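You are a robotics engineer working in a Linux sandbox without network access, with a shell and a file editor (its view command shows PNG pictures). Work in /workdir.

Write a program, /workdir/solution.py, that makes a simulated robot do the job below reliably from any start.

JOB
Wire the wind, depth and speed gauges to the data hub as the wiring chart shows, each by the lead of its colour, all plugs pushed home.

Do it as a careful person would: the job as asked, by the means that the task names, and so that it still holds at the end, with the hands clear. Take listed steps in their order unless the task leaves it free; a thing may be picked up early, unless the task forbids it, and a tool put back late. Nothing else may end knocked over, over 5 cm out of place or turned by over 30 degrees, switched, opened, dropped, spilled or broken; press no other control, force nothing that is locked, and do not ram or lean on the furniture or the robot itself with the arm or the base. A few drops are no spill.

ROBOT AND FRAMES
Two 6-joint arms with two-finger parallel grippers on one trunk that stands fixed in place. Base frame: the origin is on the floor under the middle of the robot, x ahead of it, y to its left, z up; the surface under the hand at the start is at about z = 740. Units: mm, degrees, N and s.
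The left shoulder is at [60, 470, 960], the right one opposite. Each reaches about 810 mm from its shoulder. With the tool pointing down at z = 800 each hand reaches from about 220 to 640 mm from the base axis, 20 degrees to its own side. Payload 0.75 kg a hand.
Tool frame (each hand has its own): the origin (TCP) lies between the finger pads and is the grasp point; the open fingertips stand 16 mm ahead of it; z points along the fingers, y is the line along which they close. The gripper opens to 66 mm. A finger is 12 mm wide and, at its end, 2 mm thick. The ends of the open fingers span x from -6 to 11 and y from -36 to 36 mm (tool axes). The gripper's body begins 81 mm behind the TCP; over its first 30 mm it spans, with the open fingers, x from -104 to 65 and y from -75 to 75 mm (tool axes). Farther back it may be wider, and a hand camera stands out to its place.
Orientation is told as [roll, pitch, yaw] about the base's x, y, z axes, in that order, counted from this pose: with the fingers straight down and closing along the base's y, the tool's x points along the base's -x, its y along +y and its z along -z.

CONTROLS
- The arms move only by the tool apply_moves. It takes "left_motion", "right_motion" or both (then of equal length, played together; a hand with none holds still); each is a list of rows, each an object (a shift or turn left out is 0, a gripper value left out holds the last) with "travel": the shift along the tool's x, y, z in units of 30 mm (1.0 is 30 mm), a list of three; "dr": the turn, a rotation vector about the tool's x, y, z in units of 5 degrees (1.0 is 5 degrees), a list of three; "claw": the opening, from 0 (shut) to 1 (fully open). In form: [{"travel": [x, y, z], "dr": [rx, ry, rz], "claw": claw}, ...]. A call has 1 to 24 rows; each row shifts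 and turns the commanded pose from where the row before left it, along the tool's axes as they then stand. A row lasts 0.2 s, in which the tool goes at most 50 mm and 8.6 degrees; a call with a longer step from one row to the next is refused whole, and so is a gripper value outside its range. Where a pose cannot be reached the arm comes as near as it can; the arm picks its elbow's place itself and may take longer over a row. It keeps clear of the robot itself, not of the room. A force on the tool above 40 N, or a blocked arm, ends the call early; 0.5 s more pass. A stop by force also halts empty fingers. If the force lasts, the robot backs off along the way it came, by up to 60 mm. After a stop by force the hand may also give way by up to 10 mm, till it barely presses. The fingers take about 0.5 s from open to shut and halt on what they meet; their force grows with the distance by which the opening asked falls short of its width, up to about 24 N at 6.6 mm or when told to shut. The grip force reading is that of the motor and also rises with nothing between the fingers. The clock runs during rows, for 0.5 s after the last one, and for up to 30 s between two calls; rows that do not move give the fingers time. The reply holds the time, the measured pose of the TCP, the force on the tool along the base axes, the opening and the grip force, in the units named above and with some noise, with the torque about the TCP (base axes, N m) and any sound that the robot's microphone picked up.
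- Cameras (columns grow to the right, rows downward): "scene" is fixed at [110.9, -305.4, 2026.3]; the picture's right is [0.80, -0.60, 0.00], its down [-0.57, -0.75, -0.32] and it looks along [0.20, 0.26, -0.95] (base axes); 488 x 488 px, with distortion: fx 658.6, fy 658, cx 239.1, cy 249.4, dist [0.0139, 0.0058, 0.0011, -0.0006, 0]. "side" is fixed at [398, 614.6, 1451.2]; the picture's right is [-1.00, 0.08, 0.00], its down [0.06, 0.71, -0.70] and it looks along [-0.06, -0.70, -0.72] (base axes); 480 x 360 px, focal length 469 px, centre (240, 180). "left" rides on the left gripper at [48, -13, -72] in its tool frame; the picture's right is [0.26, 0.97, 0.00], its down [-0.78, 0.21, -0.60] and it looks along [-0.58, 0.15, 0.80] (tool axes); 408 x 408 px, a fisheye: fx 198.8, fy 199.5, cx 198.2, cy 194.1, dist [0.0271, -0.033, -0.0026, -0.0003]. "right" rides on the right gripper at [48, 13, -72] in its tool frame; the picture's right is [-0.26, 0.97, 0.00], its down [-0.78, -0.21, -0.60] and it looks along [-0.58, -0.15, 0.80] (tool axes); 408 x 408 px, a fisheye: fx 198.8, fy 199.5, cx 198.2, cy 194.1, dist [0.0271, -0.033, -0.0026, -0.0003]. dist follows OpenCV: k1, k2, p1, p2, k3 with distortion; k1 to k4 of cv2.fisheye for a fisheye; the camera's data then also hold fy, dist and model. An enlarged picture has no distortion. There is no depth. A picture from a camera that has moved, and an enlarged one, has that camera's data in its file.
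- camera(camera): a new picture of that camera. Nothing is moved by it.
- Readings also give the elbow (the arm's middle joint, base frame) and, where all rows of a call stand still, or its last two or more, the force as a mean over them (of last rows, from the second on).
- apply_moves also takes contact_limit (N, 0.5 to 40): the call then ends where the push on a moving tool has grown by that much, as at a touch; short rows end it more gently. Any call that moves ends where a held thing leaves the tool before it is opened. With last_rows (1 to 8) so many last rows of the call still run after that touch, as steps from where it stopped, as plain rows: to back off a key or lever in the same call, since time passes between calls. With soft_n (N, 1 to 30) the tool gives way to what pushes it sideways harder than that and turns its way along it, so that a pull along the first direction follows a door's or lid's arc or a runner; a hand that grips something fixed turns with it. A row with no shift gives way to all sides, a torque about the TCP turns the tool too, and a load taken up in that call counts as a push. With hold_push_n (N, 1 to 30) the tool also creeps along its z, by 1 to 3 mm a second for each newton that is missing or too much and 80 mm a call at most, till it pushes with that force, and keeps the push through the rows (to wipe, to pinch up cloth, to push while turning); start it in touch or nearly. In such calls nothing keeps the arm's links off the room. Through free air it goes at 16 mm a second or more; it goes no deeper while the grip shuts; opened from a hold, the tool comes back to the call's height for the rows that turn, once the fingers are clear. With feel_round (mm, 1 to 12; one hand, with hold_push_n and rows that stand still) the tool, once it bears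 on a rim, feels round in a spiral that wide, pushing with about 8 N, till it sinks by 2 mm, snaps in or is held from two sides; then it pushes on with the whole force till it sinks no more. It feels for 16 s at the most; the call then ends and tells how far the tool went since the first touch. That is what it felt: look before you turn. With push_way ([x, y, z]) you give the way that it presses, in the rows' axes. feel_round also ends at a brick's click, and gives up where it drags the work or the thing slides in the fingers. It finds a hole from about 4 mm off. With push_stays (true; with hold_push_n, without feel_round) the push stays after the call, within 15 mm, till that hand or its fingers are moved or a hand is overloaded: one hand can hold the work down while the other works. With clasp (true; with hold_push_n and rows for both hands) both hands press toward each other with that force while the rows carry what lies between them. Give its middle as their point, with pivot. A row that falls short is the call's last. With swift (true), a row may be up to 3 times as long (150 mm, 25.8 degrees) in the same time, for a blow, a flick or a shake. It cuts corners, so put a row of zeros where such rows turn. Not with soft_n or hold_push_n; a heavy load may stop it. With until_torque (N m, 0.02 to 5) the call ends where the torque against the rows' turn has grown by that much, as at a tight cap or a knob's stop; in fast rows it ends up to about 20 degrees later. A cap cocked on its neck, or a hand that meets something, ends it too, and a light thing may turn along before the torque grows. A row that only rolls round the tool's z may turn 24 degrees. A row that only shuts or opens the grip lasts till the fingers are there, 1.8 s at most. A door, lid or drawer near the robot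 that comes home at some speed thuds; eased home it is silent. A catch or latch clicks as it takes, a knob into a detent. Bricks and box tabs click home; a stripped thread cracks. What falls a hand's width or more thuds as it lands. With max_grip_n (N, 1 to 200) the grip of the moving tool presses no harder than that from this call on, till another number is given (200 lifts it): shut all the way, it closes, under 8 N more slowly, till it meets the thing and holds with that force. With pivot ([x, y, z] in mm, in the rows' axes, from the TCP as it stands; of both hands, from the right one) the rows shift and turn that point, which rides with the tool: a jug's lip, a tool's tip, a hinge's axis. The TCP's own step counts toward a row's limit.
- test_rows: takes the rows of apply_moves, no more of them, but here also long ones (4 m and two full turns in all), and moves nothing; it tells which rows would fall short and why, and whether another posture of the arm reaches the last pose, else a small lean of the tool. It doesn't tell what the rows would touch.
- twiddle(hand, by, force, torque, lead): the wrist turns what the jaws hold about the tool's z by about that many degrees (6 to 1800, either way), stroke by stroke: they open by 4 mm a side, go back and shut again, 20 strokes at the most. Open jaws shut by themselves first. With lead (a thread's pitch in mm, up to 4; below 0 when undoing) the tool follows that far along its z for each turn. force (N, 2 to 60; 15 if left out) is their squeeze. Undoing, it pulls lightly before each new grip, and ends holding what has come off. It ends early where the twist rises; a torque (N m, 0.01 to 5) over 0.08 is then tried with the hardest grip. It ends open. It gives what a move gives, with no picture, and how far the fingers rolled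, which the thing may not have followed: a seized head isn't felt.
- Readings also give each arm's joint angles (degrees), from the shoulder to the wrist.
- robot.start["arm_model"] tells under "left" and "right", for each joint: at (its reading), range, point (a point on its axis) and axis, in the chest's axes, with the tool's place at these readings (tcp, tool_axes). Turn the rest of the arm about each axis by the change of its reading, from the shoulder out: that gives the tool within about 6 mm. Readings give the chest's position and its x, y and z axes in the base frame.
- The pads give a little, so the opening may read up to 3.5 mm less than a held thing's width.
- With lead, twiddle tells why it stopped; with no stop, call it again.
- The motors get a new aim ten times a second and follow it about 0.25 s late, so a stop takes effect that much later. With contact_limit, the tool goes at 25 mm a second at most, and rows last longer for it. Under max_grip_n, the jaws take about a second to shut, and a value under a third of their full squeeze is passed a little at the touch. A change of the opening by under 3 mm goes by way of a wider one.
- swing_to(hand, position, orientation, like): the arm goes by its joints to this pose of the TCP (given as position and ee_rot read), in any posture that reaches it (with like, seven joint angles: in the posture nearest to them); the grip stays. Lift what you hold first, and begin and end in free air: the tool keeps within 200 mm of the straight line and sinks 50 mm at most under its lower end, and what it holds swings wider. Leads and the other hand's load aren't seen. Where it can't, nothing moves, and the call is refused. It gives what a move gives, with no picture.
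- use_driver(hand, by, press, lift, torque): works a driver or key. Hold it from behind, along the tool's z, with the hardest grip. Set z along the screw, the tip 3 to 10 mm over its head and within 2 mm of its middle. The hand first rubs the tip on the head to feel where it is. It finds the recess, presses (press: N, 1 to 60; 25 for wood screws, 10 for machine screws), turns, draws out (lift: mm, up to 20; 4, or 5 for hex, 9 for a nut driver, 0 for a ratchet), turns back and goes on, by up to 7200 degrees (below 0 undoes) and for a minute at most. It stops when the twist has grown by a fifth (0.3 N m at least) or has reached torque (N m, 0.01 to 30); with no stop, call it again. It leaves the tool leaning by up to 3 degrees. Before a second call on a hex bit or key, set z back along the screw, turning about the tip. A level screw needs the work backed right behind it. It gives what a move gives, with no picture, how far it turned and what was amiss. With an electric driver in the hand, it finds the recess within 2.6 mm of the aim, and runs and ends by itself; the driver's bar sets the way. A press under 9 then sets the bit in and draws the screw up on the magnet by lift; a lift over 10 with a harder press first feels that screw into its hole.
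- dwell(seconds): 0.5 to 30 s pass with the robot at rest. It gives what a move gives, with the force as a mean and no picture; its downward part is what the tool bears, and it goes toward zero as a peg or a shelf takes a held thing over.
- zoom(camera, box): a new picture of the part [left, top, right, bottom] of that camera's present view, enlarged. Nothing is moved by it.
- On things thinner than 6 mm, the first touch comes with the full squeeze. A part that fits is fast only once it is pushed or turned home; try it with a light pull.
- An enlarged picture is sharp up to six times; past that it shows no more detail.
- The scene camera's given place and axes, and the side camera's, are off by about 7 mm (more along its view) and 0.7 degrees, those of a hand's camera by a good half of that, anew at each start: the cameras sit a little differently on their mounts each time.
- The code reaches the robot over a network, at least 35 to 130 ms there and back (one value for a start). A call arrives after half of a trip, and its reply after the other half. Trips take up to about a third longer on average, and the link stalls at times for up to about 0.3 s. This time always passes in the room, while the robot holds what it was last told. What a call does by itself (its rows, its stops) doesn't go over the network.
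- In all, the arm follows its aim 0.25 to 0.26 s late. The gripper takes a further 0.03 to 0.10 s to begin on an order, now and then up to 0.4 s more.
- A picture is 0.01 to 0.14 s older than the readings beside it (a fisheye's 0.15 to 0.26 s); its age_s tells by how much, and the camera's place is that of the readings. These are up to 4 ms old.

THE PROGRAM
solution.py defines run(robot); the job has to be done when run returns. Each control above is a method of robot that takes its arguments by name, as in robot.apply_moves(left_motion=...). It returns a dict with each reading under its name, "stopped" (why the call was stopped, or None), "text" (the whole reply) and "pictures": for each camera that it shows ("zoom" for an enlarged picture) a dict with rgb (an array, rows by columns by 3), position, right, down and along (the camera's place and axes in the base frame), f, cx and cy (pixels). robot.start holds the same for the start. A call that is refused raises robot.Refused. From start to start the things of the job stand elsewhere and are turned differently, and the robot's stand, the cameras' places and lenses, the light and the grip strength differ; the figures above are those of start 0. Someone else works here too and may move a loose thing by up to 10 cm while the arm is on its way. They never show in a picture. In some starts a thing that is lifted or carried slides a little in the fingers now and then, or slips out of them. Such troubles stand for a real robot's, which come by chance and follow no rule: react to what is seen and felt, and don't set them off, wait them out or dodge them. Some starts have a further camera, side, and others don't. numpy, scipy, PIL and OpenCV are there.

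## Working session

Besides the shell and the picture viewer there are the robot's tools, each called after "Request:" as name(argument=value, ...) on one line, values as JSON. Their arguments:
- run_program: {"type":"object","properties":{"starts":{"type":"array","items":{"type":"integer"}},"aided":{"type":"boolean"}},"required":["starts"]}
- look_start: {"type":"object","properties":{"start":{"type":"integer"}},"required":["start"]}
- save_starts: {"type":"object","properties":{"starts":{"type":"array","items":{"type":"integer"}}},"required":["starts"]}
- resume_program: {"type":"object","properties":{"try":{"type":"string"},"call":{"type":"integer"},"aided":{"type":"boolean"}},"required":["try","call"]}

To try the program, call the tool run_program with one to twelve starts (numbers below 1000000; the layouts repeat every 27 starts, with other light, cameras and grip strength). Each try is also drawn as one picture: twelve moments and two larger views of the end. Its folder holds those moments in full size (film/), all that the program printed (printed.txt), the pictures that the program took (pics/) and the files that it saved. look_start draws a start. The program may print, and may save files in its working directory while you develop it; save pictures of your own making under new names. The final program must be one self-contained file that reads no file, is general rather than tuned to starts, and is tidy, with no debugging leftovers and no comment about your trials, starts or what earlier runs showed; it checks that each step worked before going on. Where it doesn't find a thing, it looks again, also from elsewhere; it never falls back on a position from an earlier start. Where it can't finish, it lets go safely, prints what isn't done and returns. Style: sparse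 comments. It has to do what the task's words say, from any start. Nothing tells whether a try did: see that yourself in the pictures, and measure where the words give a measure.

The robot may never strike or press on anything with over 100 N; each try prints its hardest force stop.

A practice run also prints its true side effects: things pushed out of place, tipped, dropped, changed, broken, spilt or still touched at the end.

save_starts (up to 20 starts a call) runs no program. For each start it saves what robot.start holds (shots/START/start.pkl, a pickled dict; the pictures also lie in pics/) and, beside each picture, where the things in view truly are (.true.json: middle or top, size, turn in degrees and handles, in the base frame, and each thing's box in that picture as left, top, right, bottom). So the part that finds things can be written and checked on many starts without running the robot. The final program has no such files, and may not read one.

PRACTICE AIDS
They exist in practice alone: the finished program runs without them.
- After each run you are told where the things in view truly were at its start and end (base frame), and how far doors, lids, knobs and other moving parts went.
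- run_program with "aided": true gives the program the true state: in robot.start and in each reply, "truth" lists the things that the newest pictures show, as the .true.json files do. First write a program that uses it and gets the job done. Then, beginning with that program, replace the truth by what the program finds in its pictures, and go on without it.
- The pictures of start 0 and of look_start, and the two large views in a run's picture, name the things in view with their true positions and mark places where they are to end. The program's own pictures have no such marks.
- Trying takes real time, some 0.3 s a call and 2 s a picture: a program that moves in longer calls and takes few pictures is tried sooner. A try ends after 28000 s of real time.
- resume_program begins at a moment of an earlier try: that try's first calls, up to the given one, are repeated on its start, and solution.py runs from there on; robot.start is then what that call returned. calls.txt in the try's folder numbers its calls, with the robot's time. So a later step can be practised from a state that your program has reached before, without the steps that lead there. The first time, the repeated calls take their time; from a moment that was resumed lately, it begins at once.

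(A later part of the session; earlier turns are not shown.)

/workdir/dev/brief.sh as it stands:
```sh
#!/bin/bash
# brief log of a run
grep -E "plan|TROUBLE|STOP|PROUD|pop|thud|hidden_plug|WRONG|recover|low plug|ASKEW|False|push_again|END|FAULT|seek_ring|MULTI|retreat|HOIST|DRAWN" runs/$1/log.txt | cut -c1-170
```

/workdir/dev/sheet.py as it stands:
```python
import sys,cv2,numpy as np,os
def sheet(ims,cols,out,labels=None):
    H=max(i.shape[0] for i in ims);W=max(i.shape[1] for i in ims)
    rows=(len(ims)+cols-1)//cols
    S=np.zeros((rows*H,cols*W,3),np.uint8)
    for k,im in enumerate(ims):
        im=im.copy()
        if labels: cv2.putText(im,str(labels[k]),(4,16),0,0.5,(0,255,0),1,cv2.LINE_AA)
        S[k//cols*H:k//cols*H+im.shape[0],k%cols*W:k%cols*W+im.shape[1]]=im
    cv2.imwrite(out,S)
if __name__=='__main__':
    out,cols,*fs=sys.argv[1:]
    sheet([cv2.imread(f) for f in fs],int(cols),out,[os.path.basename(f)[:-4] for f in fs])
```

Request:
run_program(starts=[1064,1118,1145,1101,1102,1103,1105,1106,1065,1066,1115,1113])

```text
start 1064: the program ran to its end; ended at 623 s after 368 calls; force stops 0; side effects: none; picture: runs/048_start1064/film.png
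truly, at the start (base frame, mm): yellow lead middle [329.0, 75.0, 744.0]; yellow plug middle [449.0, 102.0, 748.0], turned -104.0 degrees; yellow plug middle [430.0, 6.0, 748.0], turned -95.0 degrees; red lead middle [292.0, -23.0, 743.0]; red plug middle [388.0, 58.0, 748.0], turned -73.0 degrees; red plug middle [411.0, -36.0, 748.0], turned -75.0 degrees; blue lead middle [253.0, -178.0, 743.0]; blue plug middle [342.0, -93.0, 748.0], turned -69.0 degrees; blue plug middle [376.0, -183.0, 748.0], turned -69.0 degrees; red t-shirt middle [365.0, -409.0, 767.0], its own corners (two of the hem, then the upper outer ends) [[393.0, -422.0, 746.0], [404.0, -399.0, 746.0], [354.0, -317.0, 745.0], [458.0, -485.0, 745.0]], the middle of its top edge [351.0, -453.0, 745.0], 25% lying open; scrap tray middle [320.0, 335.0, 752.0], turned -90.0 degrees; washing basket middle [488.0, -398.0, 765.0], turned -90.0 degrees; new filter element middle [500.0, 328.0, 776.0], turned -90.0 degrees; yellow t-shirt middle [593.0, -392.0, 778.0], its own corners (two of the hem, then the upper outer ends) [[610.0, -370.0, 745.0], [602.0, -421.0, 746.0], [630.0, -474.0, 745.0], [543.0, -344.0, 745.0]], the middle of its top edge [596.0, -421.0, 811.0], 18% lying open
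truly, at the end (base frame, mm): yellow lead middle [405.0, 11.0, 761.0]; yellow plug middle [508.0, 107.0, 782.0], turned -90.0 degrees; yellow plug middle [508.0, -85.0, 782.0], turned -90.0 degrees; red lead middle [403.0, -95.0, 759.0]; red plug middle [508.0, -3.0, 781.0], turned -90.0 degrees; red plug middle [508.0, -185.0, 781.0], turned -90.0 degrees; blue lead middle [399.0, 119.0, 761.0]; blue plug middle [507.0, 190.0, 782.0], turned -89.0 degrees; blue plug middle [508.0, 52.0, 781.0], turned -90.0 degrees; red t-shirt middle [365.0, -409.0, 767.0], its own corners (two of the hem, then the upper outer ends) [[393.0, -422.0, 746.0], [404.0, -399.0, 746.0], [354.0, -317.0, 745.0], [458.0, -485.0, 745.0]], the middle of its top edge [351.0, -453.0, 745.0], 25% lying open; scrap tray middle [320.0, 335.0, 752.0], turned -90.0 degrees; washing basket middle [488.0, -398.0, 765.0], turned -90.0 degrees; new filter element middle [500.0, 328.0, 776.0], turned -90.0 degrees; yellow t-shirt middle [593.0, -392.0, 778.0], its own corners (two of the hem, then the upper outer ends) [[610.0, -370.0, 745.0], [602.0, -421.0, 746.0], [630.0, -474.0, 745.0], [543.0, -344.0, 745.0]], the middle of its top edge [596.0, -421.0, 811.0], 18% lying open; leaflet middle [714.0, 490.0, 873.0], turned -90.0 degrees
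Setback: dropped on purpose.
Setback: dropped on purpose.
Setback: dropped on purpose.
calls 368 troubles 3

start 1118: the program ran to its end; ended at 1324 s after 819 calls; force stops 0; side effects: none; picture: runs/048_start1118/film.png
truly, at the start (base frame, mm): yellow lead middle [329.0, 75.0, 744.0]; yellow plug middle [449.0, 102.0, 748.0], turned -104.0 degrees; yellow plug middle [430.0, 6.0, 748.0], turned -95.0 degrees; red lead middle [292.0, -23.0, 743.0]; red plug middle [388.0, 58.0, 748.0], turned -73.0 degrees; red plug middle [411.0, -36.0, 748.0], turned -75.0 degrees; blue lead middle [253.0, -178.0, 743.0]; blue plug middle [342.0, -93.0, 748.0], turned -69.0 degrees; blue plug middle [376.0, -183.0, 748.0], turned -69.0 degrees; scrap tray middle [320.0, 335.0, 752.0], turned -90.0 degrees; new filter element middle [500.0, 328.0, 776.0], turned -90.0 degrees; red t-shirt middle [365.0, -409.0, 767.0], its own corners (two of the hem, then the upper outer ends) [[393.0, -422.0, 746.0], [404.0, -399.0, 746.0], [354.0, -317.0, 745.0], [458.0, -485.0, 745.0]], the middle of its top edge [351.0, -453.0, 745.0], 25% lying open; washing basket middle [488.0, -398.0, 765.0], turned -90.0 degrees
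truly, at the end (base frame, mm): yellow lead middle [465.0, 31.0, 776.0]; yellow plug middle [508.0, -84.0, 782.0], turned -93.0 degrees; yellow plug middle [508.0, 107.0, 782.0], turned -89.0 degrees; red lead middle [403.0, -94.0, 760.0]; red plug middle [508.0, -3.0, 782.0], turned -90.0 degrees; red plug middle [507.0, -185.0, 782.0], turned -90.0 degrees; blue lead middle [407.0, 124.0, 777.0]; blue plug middle [508.0, 190.0, 782.0], turned 91.0 degrees; blue plug middle [508.0, 52.0, 782.0], turned -153.0 degrees; clogged filter element middle [305.0, 535.0, 776.0], turned -90.0 degrees; red t-shirt middle [365.0, -409.0, 767.0], its own corners (two of the hem, then the upper outer ends) [[393.0, -422.0, 746.0], [404.0, -399.0, 746.0], [354.0, -317.0, 745.0], [458.0, -485.0, 745.0]], the middle of its top edge [351.0, -453.0, 745.0], 25% lying open; washing basket middle [488.0, -398.0, 765.0], turned -90.0 degrees; scrap tray middle [320.0, 335.0, 752.0], turned -90.0 degrees; new filter element middle [500.0, 328.0, 776.0], turned -90.0 degrees; yellow t-shirt middle [593.0, -392.0, 778.0], its own corners (two of the hem, then the upper outer ends) [[610.0, -370.0, 745.0], [602.0, -421.0, 746.0], [630.0, -474.0, 745.0], [543.0, -344.0, 745.0]], the middle of its top edge [596.0, -421.0, 811.0], 18% lying open; leaflet middle [714.0, 490.0, 873.0], turned -90.0 degrees
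Setback: dropped on purpose.
Setback: dropped on purpose.
Setback: dropped on purpose.
calls 819 troubles 6

start 1145: the program ran to its end; ended at 574 s after 336 calls; force stops 0; side effects: none; picture: runs/048_start1145/film.png
truly, at the start (base frame, mm): yellow lead middle [329.0, 75.0, 744.0]; yellow plug middle [449.0, 103.0, 748.0], turned -104.0 degrees; yellow plug middle [430.0, 6.0, 748.0], turned -95.0 degrees; red lead middle [292.0, -23.0, 743.0]; red plug middle [388.0, 58.0, 748.0], turned -73.0 degrees; red plug middle [411.0, -36.0, 748.0], turned -75.0 degrees; blue lead middle [253.0, -178.0, 743.0]; blue plug middle [342.0, -93.0, 748.0], turned -69.0 degrees; blue plug middle [376.0, -182.0, 748.0], turned -69.0 degrees; scrap tray middle [320.0, 335.0, 752.0], turned -90.0 degrees; new filter element middle [500.0, 328.0, 776.0], turned -90.0 degrees; red t-shirt middle [365.0, -409.0, 767.0], its own corners (two of the hem, then the upper outer ends) [[393.0, -422.0, 746.0], [404.0, -399.0, 746.0], [354.0, -317.0, 745.0], [458.0, -484.0, 745.0]], the middle of its top edge [351.0, -452.0, 745.0], 25% lying open; washing basket middle [488.0, -398.0, 765.0], turned -90.0 degrees; yellow t-shirt middle [593.0, -391.0, 778.0], its own corners (two of the hem, then the upper outer ends) [[610.0, -369.0, 745.0], [602.0, -421.0, 746.0], [630.0, -474.0, 745.0], [543.0, -344.0, 745.0]], the middle of its top edge [596.0, -421.0, 811.0], 18% lying open
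truly, at the end (base frame, mm): yellow lead middle [405.0, 11.0, 761.0]; yellow plug middle [508.0, 108.0, 782.0], turned -90.0 degrees; yellow plug middle [507.0, -85.0, 782.0], turned -89.0 degrees; red lead middle [403.0, -94.0, 760.0]; red plug middle [508.0, -3.0, 781.0], turned -89.0 degrees; red plug middle [508.0, -185.0, 782.0], turned -90.0 degrees; blue lead middle [399.0, 121.0, 762.0]; blue plug middle [507.0, 190.0, 782.0], turned -89.0 degrees; blue plug middle [508.0, 53.0, 782.0], turned -90.0 degrees; tee bolt middle [419.0, 558.0, 807.0], turned -140.0 degrees; clogged filter element middle [305.0, 535.0, 776.0], turned -90.0 degrees; red t-shirt middle [365.0, -409.0, 767.0], its own corners (two of the hem, then the upper outer ends) [[393.0, -422.0, 746.0], [404.0, -399.0, 746.0], [354.0, -317.0, 745.0], [458.0, -484.0, 745.0]], the middle of its top edge [351.0, -452.0, 745.0], 25% lying open; scrap tray middle [320.0, 335.0, 752.0], turned -90.0 degrees; washing basket middle [488.0, -398.0, 765.0], turned -90.0 degrees; new filter element middle [500.0, 328.0, 776.0], turned -90.0 degrees; filter lid middle [520.0, 662.0, 776.0], turned -90.0 degrees
Setback: dropped on purpose.
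Setback: dropped on purpose.
Setback: dropped on purpose.
calls 336 troubles 3

start 1101: the program ran to its end; ended at 600 s after 354 calls; force stops 0; side effects: none; picture: runs/048_start1101/film.png
truly, at the start (base frame, mm): yellow lead middle [307.0, 315.0, 743.0]; yellow plug middle [430.0, 321.0, 748.0], turned -110.0 degrees; yellow plug middle [396.0, 231.0, 748.0], turned -110.0 degrees; red lead middle [321.0, 157.0, 743.0]; red plug middle [444.0, 160.0, 748.0], turned -111.0 degrees; red plug middle [409.0, 71.0, 748.0], turned -111.0 degrees; blue lead middle [349.0, 8.0, 743.0]; blue plug middle [469.0, -20.0, 748.0], turned -126.0 degrees; blue plug middle [413.0, -97.0, 748.0], turned -126.0 degrees; red t-shirt middle [365.0, -309.0, 767.0], its own corners (two of the hem, then the upper outer ends) [[393.0, -322.0, 746.0], [404.0, -299.0, 746.0], [354.0, -217.0, 745.0], [458.0, -384.0, 745.0]], the middle of its top edge [351.0, -352.0, 745.0], 25% lying open; washing basket middle [488.0, -298.0, 765.0], turned -90.0 degrees
truly, at the end (base frame, mm): yellow lead middle [405.0, 111.0, 761.0]; yellow plug middle [508.0, 208.0, 782.0], turned -90.0 degrees; yellow plug middle [508.0, 15.0, 782.0], turned -89.0 degrees; red lead middle [403.0, 6.0, 760.0]; red plug middle [507.0, 98.0, 781.0], turned -90.0 degrees; red plug middle [508.0, -85.0, 782.0], turned -91.0 degrees; blue lead middle [399.0, 221.0, 760.0]; blue plug middle [508.0, 290.0, 782.0], turned -89.0 degrees; blue plug middle [508.0, 152.0, 781.0], turned -89.0 degrees; tee bolt middle [419.0, 658.0, 807.0], turned -140.0 degrees; scrap tray middle [320.0, 435.0, 752.0], turned -90.0 degrees; clogged filter element middle [305.0, 635.0, 776.0], turned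 -90.0 degrees; red t-shirt middle [365.0, -309.0, 767.0], its own corners (two of the hem, then the upper outer ends) [[393.0, -322.0, 746.0], [404.0, -299.0, 746.0], [354.0, -217.0, 745.0], [458.0, -384.0, 745.0]], the middle of its top edge [351.0, -352.0, 745.0], 25% lying open; new filter element middle [500.0, 428.0, 776.0], turned -90.0 degrees; washing basket middle [488.0, -298.0, 765.0], turned -90.0 degrees; yellow t-shirt middle [593.0, -291.0, 778.0], its own corners (two of the hem, then the upper outer ends) [[610.0, -269.0, 745.0], [602.0, -321.0, 746.0], [630.0, -374.0, 745.0], [543.0, -244.0, 745.0]], the middle of its top edge [596.0, -321.0, 811.0], 18% lying open
Setback: dropped on purpose.
Setback: dropped on purpose.
Setback: dropped on purpose.
calls 354 troubles 3

start 1102: the program ran to its end; ended at 609 s after 342 calls; force stops 0; side effects: none; picture: runs/048_start1102/film.png
truly, at the start (base frame, mm): yellow lead middle [327.0, 205.0, 743.0]; yellow plug middle [439.0, 256.0, 748.0], turned -88.0 degrees; yellow plug middle [442.0, 160.0, 748.0], turned -88.0 degrees; red lead middle [298.0, -39.0, 743.0]; red plug middle [399.0, 31.0, 748.0], turned -79.0 degrees; red plug middle [419.0, -63.0, 748.0], turned -78.0 degrees; blue lead middle [300.0, -88.0, 744.0]; blue plug middle [400.0, -15.0, 748.0], turned -76.0 degrees; blue plug middle [421.0, -109.0, 748.0], turned -77.0 degrees; scrap tray middle [320.0, 335.0, 752.0], turned -90.0 degrees; red t-shirt middle [365.0, -409.0, 767.0], its own corners (two of the hem, then the upper outer ends) [[393.0, -422.0, 746.0], [404.0, -399.0, 746.0], [354.0, -317.0, 745.0], [458.0, -485.0, 745.0]], the middle of its top edge [351.0, -453.0, 745.0], 25% lying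 open; new filter element middle [500.0, 328.0, 776.0], turned -90.0 degrees; washing basket middle [488.0, -398.0, 765.0], turned -90.0 degrees; yellow t-shirt middle [593.0, -392.0, 778.0], its own corners (two of the hem, then the upper outer ends) [[610.0, -370.0, 745.0], [602.0, -421.0, 746.0], [630.0, -474.0, 745.0], [543.0, -344.0, 745.0]], the middle of its top edge [596.0, -421.0, 811.0], 18% lying open
truly, at the end (base frame, mm): yellow lead middle [405.0, 10.0, 761.0]; yellow plug middle [508.0, 107.0, 782.0], turned -89.0 degrees; yellow plug middle [508.0, -85.0, 782.0], turned -90.0 degrees; red lead middle [404.0, -95.0, 761.0]; red plug middle [508.0, -3.0, 782.0], turned -90.0 degrees; red plug middle [508.0, -185.0, 782.0], turned -90.0 degrees; blue lead middle [399.0, 122.0, 760.0]; blue plug middle [507.0, 190.0, 782.0], turned -90.0 degrees; blue plug middle [508.0, 52.0, 781.0], turned -89.0 degrees; tee bolt middle [419.0, 557.0, 807.0], turned -140.0 degrees; clogged filter element middle [305.0, 535.0, 776.0], turned -90.0 degrees; red t-shirt middle [365.0, -409.0, 767.0], its own corners (two of the hem, then the upper outer ends) [[393.0, -422.0, 746.0], [404.0, -399.0, 746.0], [354.0, -317.0, 745.0], [458.0, -485.0, 745.0]], the middle of its top edge [351.0, -453.0, 745.0], 25% lying open; washing basket middle [488.0, -398.0, 765.0], turned -90.0 degrees; scrap tray middle [320.0, 335.0, 752.0], turned -90.0 degrees; new filter element middle [500.0, 328.0, 776.0], turned -90.0 degrees; filter lid middle [520.0, 662.0, 776.0], turned -90.0 degrees
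Setback: dropped on purpose.
Setback: dropped on purpose.
Setback: dropped on purpose.
calls 342 troubles 3

start 1103: the program ran to its end; ended at 723 s after 465 calls; force stops 0; side effects: none; picture: runs/048_start1103/film.png
truly, at the start (base frame, mm): yellow lead middle [308.0, 131.0, 743.0]; yellow plug middle [391.0, 221.0, 748.0], turned -65.0 degrees; yellow plug middle [431.0, 134.0, 748.0], turned -65.0 degrees; red lead middle [357.0, -22.0, 743.0]; red plug middle [461.0, 43.0, 748.0], turned -81.0 degrees; red plug middle [476.0, -52.0, 748.0], turned -81.0 degrees; blue lead middle [328.0, -185.0, 743.0]; blue plug middle [403.0, -87.0, 748.0], turned -61.0 degrees; blue plug middle [451.0, -171.0, 748.0], turned -60.0 degrees; scrap tray middle [320.0, 335.0, 752.0], turned -90.0 degrees; new filter element middle [500.0, 328.0, 776.0], turned -90.0 degrees; red t-shirt middle [365.0, -409.0, 767.0], its own corners (two of the hem, then the upper outer ends) [[393.0, -422.0, 746.0], [404.0, -399.0, 746.0], [354.0, -317.0, 745.0], [458.0, -485.0, 745.0]], the middle of its top edge [351.0, -453.0, 745.0], 25% lying open; washing basket middle [488.0, -398.0, 765.0], turned -90.0 degrees; wiring chart middle [720.0, -22.0, 873.0], turned -89.0 degrees
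truly, at the end (base frame, mm): yellow lead middle [405.0, 12.0, 761.0]; yellow plug middle [508.0, 107.0, 782.0], turned -89.0 degrees; yellow plug middle [508.0, -85.0, 782.0], turned -90.0 degrees; red lead middle [404.0, -93.0, 760.0]; red plug middle [508.0, -2.0, 782.0], turned -90.0 degrees; red plug middle [508.0, -185.0, 782.0], turned -90.0 degrees; blue lead middle [399.0, 122.0, 761.0]; blue plug middle [507.0, 190.0, 782.0], turned -90.0 degrees; blue plug middle [509.0, 52.0, 782.0], turned -90.0 degrees; tee bolt middle [419.0, 557.0, 807.0], turned -140.0 degrees; clogged filter element middle [305.0, 535.0, 776.0], turned -90.0 degrees; red t-shirt middle [365.0, -409.0, 767.0], its own corners (two of the hem, then the upper outer ends) [[393.0, -422.0, 746.0], [404.0, -399.0, 746.0], [354.0, -317.0, 745.0], [458.0, -485.0, 745.0]], the middle of its top edge [351.0, -453.0, 745.0], 25% lying open; scrap tray middle [320.0, 335.0, 752.0], turned -90.0 degrees; washing basket middle [488.0, -398.0, 765.0], turned -90.0 degrees; new filter element middle [500.0, 328.0, 776.0], turned -90.0 degrees; filter lid middle [520.0, 662.0, 776.0], turned -90.0 degrees
Setback: dropped on purpose.
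Setback: dropped on purpose.
Setback: dropped on purpose.
calls 465 troubles 3

start 1105: the program ran to its end; ended at 572 s after 346 calls; force stops 0; side effects: none; picture: runs/048_start1105/film.png
truly, at the start (base frame, mm): yellow lead middle [300.0, 199.0, 743.0]; yellow plug middle [422.0, 215.0, 748.0], turned -105.0 degrees; yellow plug middle [397.0, 123.0, 748.0], turned -105.0 degrees; red lead middle [324.0, -33.0, 743.0]; red plug middle [398.0, 65.0, 748.0], turned -60.0 degrees; red plug middle [446.0, -19.0, 748.0], turned -60.0 degrees; blue lead middle [290.0, -173.0, 743.0]; blue plug middle [404.0, -126.0, 748.0], turned -91.0 degrees; blue plug middle [403.0, -222.0, 748.0], turned -91.0 degrees; red t-shirt middle [365.0, -409.0, 767.0], its own corners (two of the hem, then the upper outer ends) [[393.0, -422.0, 746.0], [404.0, -399.0, 746.0], [354.0, -317.0, 745.0], [458.0, -485.0, 745.0]], the middle of its top edge [351.0, -453.0, 745.0], 25% lying open; washing basket middle [488.0, -398.0, 765.0], turned -90.0 degrees; scrap tray middle [320.0, 335.0, 752.0], turned -90.0 degrees; wiring chart middle [727.0, -46.0, 873.0], turned -90.0 degrees; yellow t-shirt middle [593.0, -392.0, 778.0], its own corners (two of the hem, then the upper outer ends) [[610.0, -370.0, 745.0], [602.0, -421.0, 746.0], [630.0, -474.0, 745.0], [543.0, -344.0, 745.0]], the middle of its top edge [596.0, -421.0, 811.0], 18% lying open; new filter element middle [500.0, 328.0, 776.0], turned -90.0 degrees
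truly, at the end (base frame, mm): yellow lead middle [405.0, 11.0, 760.0]; yellow plug middle [507.0, 107.0, 782.0], turned -89.0 degrees; yellow plug middle [508.0, -85.0, 782.0], turned -91.0 degrees; red lead middle [404.0, -90.0, 760.0]; red plug middle [508.0, -2.0, 782.0], turned -91.0 degrees; red plug middle [508.0, -185.0, 782.0], turned -90.0 degrees; blue lead middle [400.0, 127.0, 761.0]; blue plug middle [508.0, 190.0, 782.0], turned -90.0 degrees; blue plug middle [508.0, 52.0, 781.0], turned -89.0 degrees; tee bolt middle [419.0, 557.0, 807.0], turned -140.0 degrees; clogged filter element middle [305.0, 535.0, 776.0], turned -90.0 degrees; red t-shirt middle [365.0, -409.0, 767.0], its own corners (two of the hem, then the upper outer ends) [[393.0, -422.0, 746.0], [404.0, -399.0, 746.0], [354.0, -317.0, 745.0], [458.0, -485.0, 745.0]], the middle of its top edge [351.0, -453.0, 745.0], 25% lying open; scrap tray middle [320.0, 335.0, 752.0], turned -90.0 degrees; washing basket middle [488.0, -398.0, 765.0], turned -90.0 degrees; new filter element middle [500.0, 328.0, 776.0], turned -90.0 degrees; filter lid middle [520.0, 662.0, 776.0], turned -90.0 degrees
Setback: dropped on purpose.
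Setback: dropped on purpose.
Setback: dropped on purpose.
Setback: the fingers closed to 0.0 mm.
calls 346 troubles 4

start 1106: the program ran to its end; ended at 631 s after 357 calls; force stops 0; side effects: none; picture: runs/048_start1106/film.png
truly, at the start (base frame, mm): yellow lead middle [249.0, 86.0, 743.0]; yellow plug middle [350.0, 156.0, 748.0], turned -78.0 degrees; yellow plug middle [369.0, 62.0, 748.0], turned -78.0 degrees; red lead middle [341.0, 100.0, 749.0]; red plug middle [456.0, 146.0, 748.0], turned -94.0 degrees; red plug middle [450.0, 50.0, 748.0], turned -94.0 degrees; blue lead middle [275.0, -131.0, 743.0]; blue plug middle [382.0, -72.0, 748.0], turned -84.0 degrees; blue plug middle [392.0, -168.0, 748.0], turned -84.0 degrees; scrap tray middle [320.0, 385.0, 752.0], turned -90.0 degrees; new filter element middle [500.0, 378.0, 776.0], turned -90.0 degrees; red t-shirt middle [365.0, -359.0, 767.0], its own corners (two of the hem, then the upper outer ends) [[393.0, -372.0, 746.0], [404.0, -349.0, 746.0], [354.0, -267.0, 745.0], [458.0, -435.0, 745.0]], the middle of its top edge [351.0, -403.0, 745.0], 25% lying open
truly, at the end (base frame, mm): yellow lead middle [405.0, 56.0, 761.0]; yellow plug middle [508.0, 157.0, 781.0], turned -88.0 degrees; yellow plug middle [508.0, -35.0, 782.0], turned -89.0 degrees; red lead middle [404.0, -47.0, 763.0]; red plug middle [507.0, 48.0, 782.0], turned -90.0 degrees; red plug middle [508.0, -135.0, 782.0], turned -90.0 degrees; blue lead middle [399.0, 171.0, 761.0]; blue plug middle [507.0, 240.0, 782.0], turned -90.0 degrees; blue plug middle [508.0, 102.0, 782.0], turned -90.0 degrees; tee bolt middle [419.0, 607.0, 807.0], turned -140.0 degrees; clogged filter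 element middle [305.0, 585.0, 776.0], turned -90.0 degrees; red t-shirt middle [365.0, -359.0, 767.0], its own corners (two of the hem, then the upper outer ends) [[393.0, -372.0, 746.0], [404.0, -349.0, 746.0], [354.0, -267.0, 745.0], [458.0, -435.0, 745.0]], the middle of its top edge [351.0, -403.0, 745.0], 25% lying open; scrap tray middle [320.0, 385.0, 752.0], turned -90.0 degrees; new filter element middle [500.0, 378.0, 776.0], turned -90.0 degrees; washing basket middle [488.0, -348.0, 765.0], turned -90.0 degrees; yellow t-shirt middle [593.0, -342.0, 778.0], its own corners (two of the hem, then the upper outer ends) [[610.0, -320.0, 745.0], [602.0, -371.0, 746.0], [630.0, -424.0, 745.0], [543.0, -294.0, 745.0]], the middle of its top edge [596.0, -371.0, 811.0], 18% lying open
Setback: dropped on purpose.
Setback: dropped on purpose.
Setback: dropped on purpose.
calls 357 troubles 3

start 1065: the program ran to its end; ended at 585 s after 355 calls; force stops 0; side effects: none; picture: runs/048_start1065/film.png
truly, at the start (base frame, mm): yellow lead middle [296.0, 199.0, 743.0]; yellow plug middle [419.0, 192.0, 748.0], turned -116.0 degrees; yellow plug middle [377.0, 106.0, 748.0], turned -116.0 degrees; red lead middle [309.0, 52.0, 743.0]; red plug middle [432.0, 49.0, 748.0], turned -108.0 degrees; red plug middle [403.0, -7.0, 748.0], turned -98.0 degrees; blue lead middle [307.0, -69.0, 743.0]; blue plug middle [428.0, -102.0, 748.0], turned -123.0 degrees; blue plug middle [366.0, -174.0, 748.0], turned -128.0 degrees; scrap tray middle [320.0, 335.0, 752.0], turned -90.0 degrees; new filter element middle [500.0, 328.0, 776.0], turned -90.0 degrees; red t-shirt middle [365.0, -409.0, 767.0], its own corners (two of the hem,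 then the upper outer ends) [[393.0, -422.0, 746.0], [404.0, -399.0, 746.0], [354.0, -317.0, 745.0], [458.0, -485.0, 745.0]], the middle of its top edge [351.0, -453.0, 745.0], 25% lying open; washing basket middle [488.0, -398.0, 765.0], turned -90.0 degrees; wiring chart middle [721.0, -10.0, 873.0], turned -91.0 degrees
truly, at the end (base frame, mm): yellow lead middle [405.0, 11.0, 761.0]; yellow plug middle [508.0, 107.0, 782.0], turned -89.0 degrees; yellow plug middle [508.0, -85.0, 782.0], turned -90.0 degrees; red lead middle [403.0, -94.0, 760.0]; red plug middle [507.0, -3.0, 781.0], turned -89.0 degrees; red plug middle [508.0, -185.0, 782.0], turned -90.0 degrees; blue lead middle [400.0, 122.0, 761.0]; blue plug middle [508.0, 190.0, 782.0], turned -90.0 degrees; blue plug middle [508.0, 52.0, 782.0], turned -90.0 degrees; tee bolt middle [419.0, 557.0, 807.0], turned -140.0 degrees; clogged filter element middle [305.0, 535.0, 776.0], turned -90.0 degrees; red t-shirt middle [365.0, -409.0, 767.0], its own corners (two of the hem, then the upper outer ends) [[393.0, -422.0, 746.0], [404.0, -399.0, 746.0], [354.0, -317.0, 745.0], [458.0, -485.0, 745.0]], the middle of its top edge [351.0, -453.0, 745.0], 25% lying open; scrap tray middle [320.0, 335.0, 752.0], turned -90.0 degrees; washing basket middle [488.0, -398.0, 765.0], turned -90.0 degrees; new filter element middle [500.0, 328.0, 776.0], turned -90.0 degrees; yellow t-shirt middle [593.0, -392.0, 778.0], its own corners (two of the hem, then the upper outer ends) [[610.0, -370.0, 745.0], [602.0, -421.0, 746.0], [630.0, -474.0, 745.0], [543.0, -344.0, 745.0]], the middle of its top edge [596.0, -421.0, 811.0], 18% lying open
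Setback: dropped on purpose.
Setback: dropped on purpose.
Setback: dropped on purpose.
calls 355 troubles 3

start 1066: the program ran to its end; ended at 657 s after 422 calls; force stops 0; side effects: none; picture: runs/048_start1066/film.png
truly, at the start (base frame, mm): yellow lead middle [341.0, 165.0, 743.0]; yellow plug middle [407.0, 268.0, 748.0], turned -56.0 degrees; yellow plug middle [461.0, 189.0, 748.0], turned -56.0 degrees; red lead middle [322.0, 49.0, 744.0]; red plug middle [422.0, 117.0, 748.0], turned -77.0 degrees; red plug middle [444.0, 28.0, 748.0], turned -79.0 degrees; blue lead middle [357.0, -2.0, 743.0]; blue plug middle [474.0, -37.0, 748.0], turned -129.0 degrees; blue plug middle [414.0, -112.0, 748.0], turned -126.0 degrees; new filter element middle [500.0, 378.0, 776.0], turned -90.0 degrees; scrap tray middle [320.0, 385.0, 752.0], turned -90.0 degrees; red t-shirt middle [365.0, -359.0, 767.0], its own corners (two of the hem, then the upper outer ends) [[393.0, -372.0, 746.0], [404.0, -349.0, 746.0], [354.0, -267.0, 745.0], [458.0, -435.0, 745.0]], the middle of its top edge [351.0, -403.0, 745.0], 25% lying open; tee bolt middle [419.0, 607.0, 807.0], turned -140.0 degrees; wiring chart middle [724.0, 93.0, 873.0], turned -93.0 degrees
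truly, at the end (base frame, mm): yellow lead middle [405.0, 62.0, 760.0]; yellow plug middle [508.0, 158.0, 782.0], turned -90.0 degrees; yellow plug middle [508.0, -35.0, 782.0], turned -90.0 degrees; red lead middle [403.0, -43.0, 760.0]; red plug middle [508.0, 47.0, 782.0], turned -90.0 degrees; red plug middle [507.0, -135.0, 782.0], turned -91.0 degrees; blue lead middle [400.0, 171.0, 761.0]; blue plug middle [508.0, 240.0, 782.0], turned -90.0 degrees; blue plug middle [509.0, 102.0, 782.0], turned -90.0 degrees; tee bolt middle [419.0, 607.0, 807.0], turned -140.0 degrees; clogged filter element middle [305.0, 585.0, 776.0], turned -90.0 degrees; red t-shirt middle [365.0, -359.0, 767.0], its own corners (two of the hem, then the upper outer ends) [[393.0, -372.0, 746.0], [404.0, -349.0, 746.0], [354.0, -267.0, 745.0], [458.0, -435.0, 745.0]], the middle of its top edge [351.0, -403.0, 745.0], 25% lying open; scrap tray middle [320.0, 385.0, 752.0], turned -90.0 degrees; new filter element middle [500.0, 378.0, 776.0], turned -90.0 degrees; washing basket middle [488.0, -348.0, 765.0], turned -90.0 degrees; yellow t-shirt middle [593.0, -342.0, 778.0], its own corners (two of the hem, then the upper outer ends) [[610.0, -320.0, 745.0], [602.0, -371.0, 746.0], [630.0, -424.0, 745.0], [543.0, -294.0, 745.0]], the middle of its top edge [596.0, -371.0, 811.0], 18% lying open
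Setback: dropped on purpose.
Setback: dropped on purpose.
Setback: dropped on purpose.
calls 422 troubles 3

start 1115: the program ran to its end; ended at 667 s after 409 calls; force stops 0; side effects: none; picture: runs/048_start1115/film.png
truly, at the start (base frame, mm): yellow lead middle [347.0, 100.0, 743.0]; yellow plug middle [460.0, 148.0, 748.0], turned -90.0 degrees; yellow plug middle [460.0, 52.0, 748.0], turned -90.0 degrees; red lead middle [294.0, 60.0, 744.0]; red plug middle [411.0, 97.0, 748.0], turned -96.0 degrees; red plug middle [402.0, 1.0, 748.0], turned -95.0 degrees; blue lead middle [269.0, -269.0, 743.0]; blue plug middle [348.0, -174.0, 748.0], turned -63.0 degrees; blue plug middle [392.0, -259.0, 748.0], turned -63.0 degrees; scrap tray middle [320.0, 285.0, 752.0], turned -90.0 degrees; new filter element middle [500.0, 278.0, 776.0], turned -90.0 degrees; red t-shirt middle [365.0, -459.0, 767.0], its own corners (two of the hem, then the upper outer ends) [[393.0, -472.0, 746.0], [404.0, -449.0, 746.0], [354.0, -367.0, 745.0], [458.0, -535.0, 745.0]], the middle of its top edge [351.0, -503.0, 745.0], 25% lying open; washing basket middle [488.0, -448.0, 765.0], turned -90.0 degrees; yellow t-shirt middle [593.0, -442.0, 778.0], its own corners (two of the hem, then the upper outer ends) [[610.0, -420.0, 745.0], [602.0, -471.0, 746.0], [630.0, -524.0, 745.0], [543.0, -394.0, 745.0]], the middle of its top edge [596.0, -471.0, 811.0], 18% lying open
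truly, at the end (base frame, mm): yellow lead middle [405.0, -39.0, 760.0]; yellow plug middle [508.0, 57.0, 782.0], turned -90.0 degrees; yellow plug middle [508.0, -135.0, 782.0], turned -90.0 degrees; red lead middle [404.0, -143.0, 760.0]; red plug middle [508.0, -53.0, 782.0], turned -90.0 degrees; red plug middle [508.0, -235.0, 782.0], turned -91.0 degrees; blue lead middle [403.0, 85.0, 764.0]; blue plug middle [508.0, 140.0, 782.0], turned -89.0 degrees; blue plug middle [508.0, 3.0, 781.0], turned -90.0 degrees; tee bolt middle [419.0, 507.0, 807.0], turned -140.0 degrees; clogged filter element middle [305.0, 485.0, 776.0], turned -90.0 degrees; red t-shirt middle [365.0, -459.0, 767.0], its own corners (two of the hem, then the upper outer ends) [[393.0, -472.0, 746.0], [404.0, -449.0, 746.0], [354.0, -367.0, 745.0], [458.0, -535.0, 745.0]], the middle of its top edge [351.0, -503.0, 745.0], 25% lying open; washing basket middle [488.0, -448.0, 765.0], turned -90.0 degrees; filter lid middle [520.0, 612.0, 776.0], turned -90.0 degrees; scrap tray middle [320.0, 285.0, 752.0], turned -90.0 degrees; new filter element middle [500.0, 278.0, 776.0], turned -90.0 degrees
Setback: dropped on purpose.
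Setback: dropped on purpose.
Setback: dropped on purpose.
calls 409 troubles 3

start 1113: the program ran to its end; ended at 558 s after 330 calls; force stops 0; side effects: none; picture: runs/048_start1113/film.png
truly, at the start (base frame, mm): yellow lead middle [347.0, 316.0, 759.0]; yellow plug middle [466.0, 299.0, 748.0], turned -121.0 degrees; yellow plug middle [415.0, 217.0, 748.0], turned -121.0 degrees; red lead middle [307.0, 154.0, 743.0]; red plug middle [426.0, 125.0, 748.0], turned -127.0 degrees; red plug middle [369.0, 48.0, 748.0], turned -127.0 degrees; blue lead middle [338.0, -130.0, 743.0]; blue plug middle [438.0, -59.0, 748.0], turned -78.0 degrees; blue plug middle [459.0, -153.0, 748.0], turned -78.0 degrees; new filter element middle [500.0, 378.0, 776.0], turned -90.0 degrees; scrap tray middle [320.0, 385.0, 752.0], turned -90.0 degrees; red t-shirt middle [365.0, -359.0, 767.0], its own corners (two of the hem, then the upper outer ends) [[393.0, -372.0, 746.0], [404.0, -349.0, 746.0], [354.0, -267.0, 745.0], [458.0, -434.0, 745.0]], the middle of its top edge [351.0, -402.0, 745.0], 25% lying open; wiring chart middle [725.0, 53.0, 873.0], turned -93.0 degrees
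truly, at the end (base frame, mm): yellow lead middle [405.0, 63.0, 764.0]; yellow plug middle [508.0, 158.0, 782.0], turned -90.0 degrees; yellow plug middle [508.0, -35.0, 782.0], turned -90.0 degrees; red lead middle [403.0, -42.0, 760.0]; red plug middle [508.0, 48.0, 782.0], turned -90.0 degrees; red plug middle [507.0, -135.0, 782.0], turned -90.0 degrees; blue lead middle [399.0, 171.0, 762.0]; blue plug middle [508.0, 240.0, 782.0], turned -90.0 degrees; blue plug middle [508.0, 103.0, 782.0], turned -90.0 degrees; tee bolt middle [419.0, 608.0, 807.0], turned -140.0 degrees; clogged filter element middle [305.0, 585.0, 776.0], turned -90.0 degrees; red t-shirt middle [365.0, -359.0, 767.0], its own corners (two of the hem, then the upper outer ends) [[393.0, -372.0, 746.0], [404.0, -349.0, 746.0], [354.0, -267.0, 745.0], [458.0, -434.0, 745.0]], the middle of its top edge [351.0, -402.0, 745.0], 25% lying open; scrap tray middle [320.0, 385.0, 752.0], turned -90.0 degrees; new filter element middle [500.0, 378.0, 776.0], turned -90.0 degrees; washing basket middle [488.0, -348.0, 765.0], turned -90.0 degrees; yellow t-shirt middle [593.0, -341.0, 778.0], its own corners (two of the hem, then the upper outer ends) [[610.0, -319.0, 745.0], [602.0, -371.0, 746.0], [630.0, -424.0, 745.0], [543.0, -294.0, 745.0]], the middle of its top edge [596.0, -371.0, 811.0], 18% lying open
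Setback: the right hand was stopped: stopped in row 8 (right hand): the held thing left the tool; the commanded pose is now the measured one.
Setback: dropped on purpose.
Setback: dropped on purpose.
calls 330 troubles 3
```

```bash
cd /workdir && mkdir -p dev/v38 && cp dev/p[123]_*.py dev/v38/; bash dev/brief.sh 048_start1118 | grep -v "plan NONE\|recover\|put_down TR\|plug_in TR\|ASKEW"; ls runs/048_start1118/dbg | grep top | tr '\n' ' '; grep -H LEAN runs/04[78]_*/log.txt | cut -c6-160
```

```text
[ 38   51] plan blue (-185,-145 h22) -> 137.5: left pitch 19 LEAN ASIDE RELAY to (-110,110 h30)
[ 57   92] plan blue (-145,-221 h-60) -> 0.0: right pitch 15 ASIDE RELAY to (-190,-265 h-60)
[ 74  126] plan yellow (-95,-46 h-8) -> -137.5: right pitch 25 ASIDE RELAY to (-240,-235 h-75)
[ 85  150] FAULT drop at 5 23 [-116.6  -70.5   38.9]
[ 93  161] plan yellow (-90,-37 h-0) -> -137.5: right pitch 25 ASIDE RELAY to (-240,-220 h-75)
[104  184] FAULT drop at 7 23 [-130.4  -81.6   39.4]
[112  195] plan yellow (-100,-37 h-0) -> -137.5: left pitch 25 ASIDE RELAY to (-250,-205 h-75)
[132  235] plan blue (-130,66 h37) -> 137.5: left pitch 15 ASIDE cost 4 open 25 RELAY to (-130,110 h45)
[143  258] FAULT drop at 5 11 [-132.3   85.2   39.9]
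[151  268] plan blue (-119,62 h30) -> 137.5: left pitch 15 ASIDE CABLE81 cost 40 open 16 RELAY to (-269,99 h-14)
[170  303] plan blue (-208,-136 h-60) -> 0.0: right pitch 15 ASIDE RELAY to (-220,-235 h-45)
[231  389] plan yellow (-110,28 h22) -> 55.0: left pitch 15 ASIDE RELAY to (-70,35 h15)
[242  425] hoist HOIST [-74.2 161.7 382.2]
[251  443] plan red (-113,-89 h-15) -> -237.5: right pitch 25 roll 0
[279  493] plan red (-90,-34 h22) -> -55.0: left pitch 25 roll -10
[309  545] plan yellow (-69,40 h7) -> -137.5: left pitch 15 RELAY to (-130,-40 h-0)
[347  596] look_down TROUBLE the right hand doesn't see the gauges clearly
[370  621] plan blue (-181,89 h30) -> 137.5: left pitch 15 ASIDE RELAY to (-200,110 h30)
[379  642]    DRAWN back
[382  652] hoist HOIST [-72.4  -2.4 375.5]
[391  669] plan yellow (-124,-34 h-15) -> -137.5: left pitch 25 RELAY to (-110,-130 h-30)
[410  705] plan yellow (-150,63 h75) -> 55.0: left pitch 25 roll 0
[429  738] enter False [0. 0.] [ 2.1 -0.3 -0.6]
[439  752] enter False [0. 0.] [ 1.9 -0.2 -0.6]
[449  765] enter False [ 0.  -1.3] [ 0.4 -1.7 -4.3]
[467  793] plan yellow (-120,-97 h-75) -> -137.5: right pitch 0 RELAY to (-100,-175 h-75)
[487  829] plan yellow (-131,-104 h-90) -> -137.5: left pitch 15 RELAY to (-210,-115 h-90)
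[508  866] plan yellow (-198,-90 h-120) -> -137.5: left pitch 15 RELAY to (-220,-160 h-90)
[529  905] plan yellow (-178,-80 h-113) -> -137.5: left pitch 15 RELAY to (-240,-70 h-90)
[550  942] plan yellow (-232,-60 h-128) -> -137.5: left pitch 15 RELAY to (-190,-70 h-60)
[568  985] plan yellow (-189,-71 h-105) -> -137.5: right pitch 0 RELAY to (-210,-205 h-90)
[586 1018] plan yellow (-180,-115 h-105) -> -137.5: right pitch 16 cost 20 open 22 roll 0
[636 1082] look_down TROUBLE the right hand doesn't see the gauges clearly
[659 1106] plan blue (-193,92 h52) -> 137.5: left pitch 25 roll 0
[709 1167] look_down TROUBLE the right hand doesn't see the gauges clearly
[732 1190] plan blue (-153,-42 h-45) -> 0.0: left pitch 25 cost 4 open 25 roll 0
[750 1220]    low plug share 0.63
[755 1229] enter False [0. 0.] [ 0.1 -2.9 -0.5]
[772 1254] enter False [0. 0.] [ 0.5 -2.4 -1.5]
[778 1260]    low plug share 0.62
[788 1278] enter False [ 0.  -1.3] [-0.2 -4.4 -0.8]
[791 1281]    low plug share 0.64
[794 1284]    low plug share 0.65
[801 1296] enter False [0.  1.3] [ 1.7 -0.3  0.6]
[804 1299]    low plug share 0.65
[807 1302]    low plug share 0.64
[819 1324] END
top038.png top057.png top074.png top093.png top112.png top132.png top151.png top170.png top187.png top209.png top231.png top251.png top279.png top309.png top326.png top370.png top391.png top410.png top467.png top487.png top508.png top529.png top550.png top568.png top586.png top615.png top659.png top688.png top732.png top819.png 047_start1094/log.txt:[ 38   51] plan blue (-175,-150 h22) -> 137.5: left pitch 19 LEAN ASIDE RELAY to (-70,125 h45)
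047_start1107/log.txt:[217  367] plan blue (-65,-292 h31) -> 0.0: right pitch 19 LEAN RELAY to (-170,35 h61)
048_start1064/log.txt:[ 38   49] plan blue (-184,-145 h22) -> 137.5: left pitch 19 LEAN ASIDE RELAY to (-110,110 h29)
048_start1118/log.txt:[ 38   51] plan blue (-185,-145 h22) -> 137.5: left pitch 19 LEAN ASIDE RELAY to (-110,110 h30)
048_start1145/log.txt:[ 38   49] plan blue (-184,-145 h22) -> 137.5: left pitch 19 LEAN ASIDE RELAY to (-110,110 h30)
```

```bash
cd /workdir && d=runs/048_start1118/dbg; python3 dev/sheet.py tmp/s.png 3 $(for n in 038 057 112 132 170 231 251 309 370 391 467 508 586 659 732; do echo $d/top$n.png; done) && python3 -c "
import cv2; i=cv2.imread('tmp/s.png'); cv2.imwrite('tmp/s.png',cv2.resize(i,None,fx=.85,fy=.85,interpolation=cv2.INTER_AREA))"
```

```text
(no output)
```

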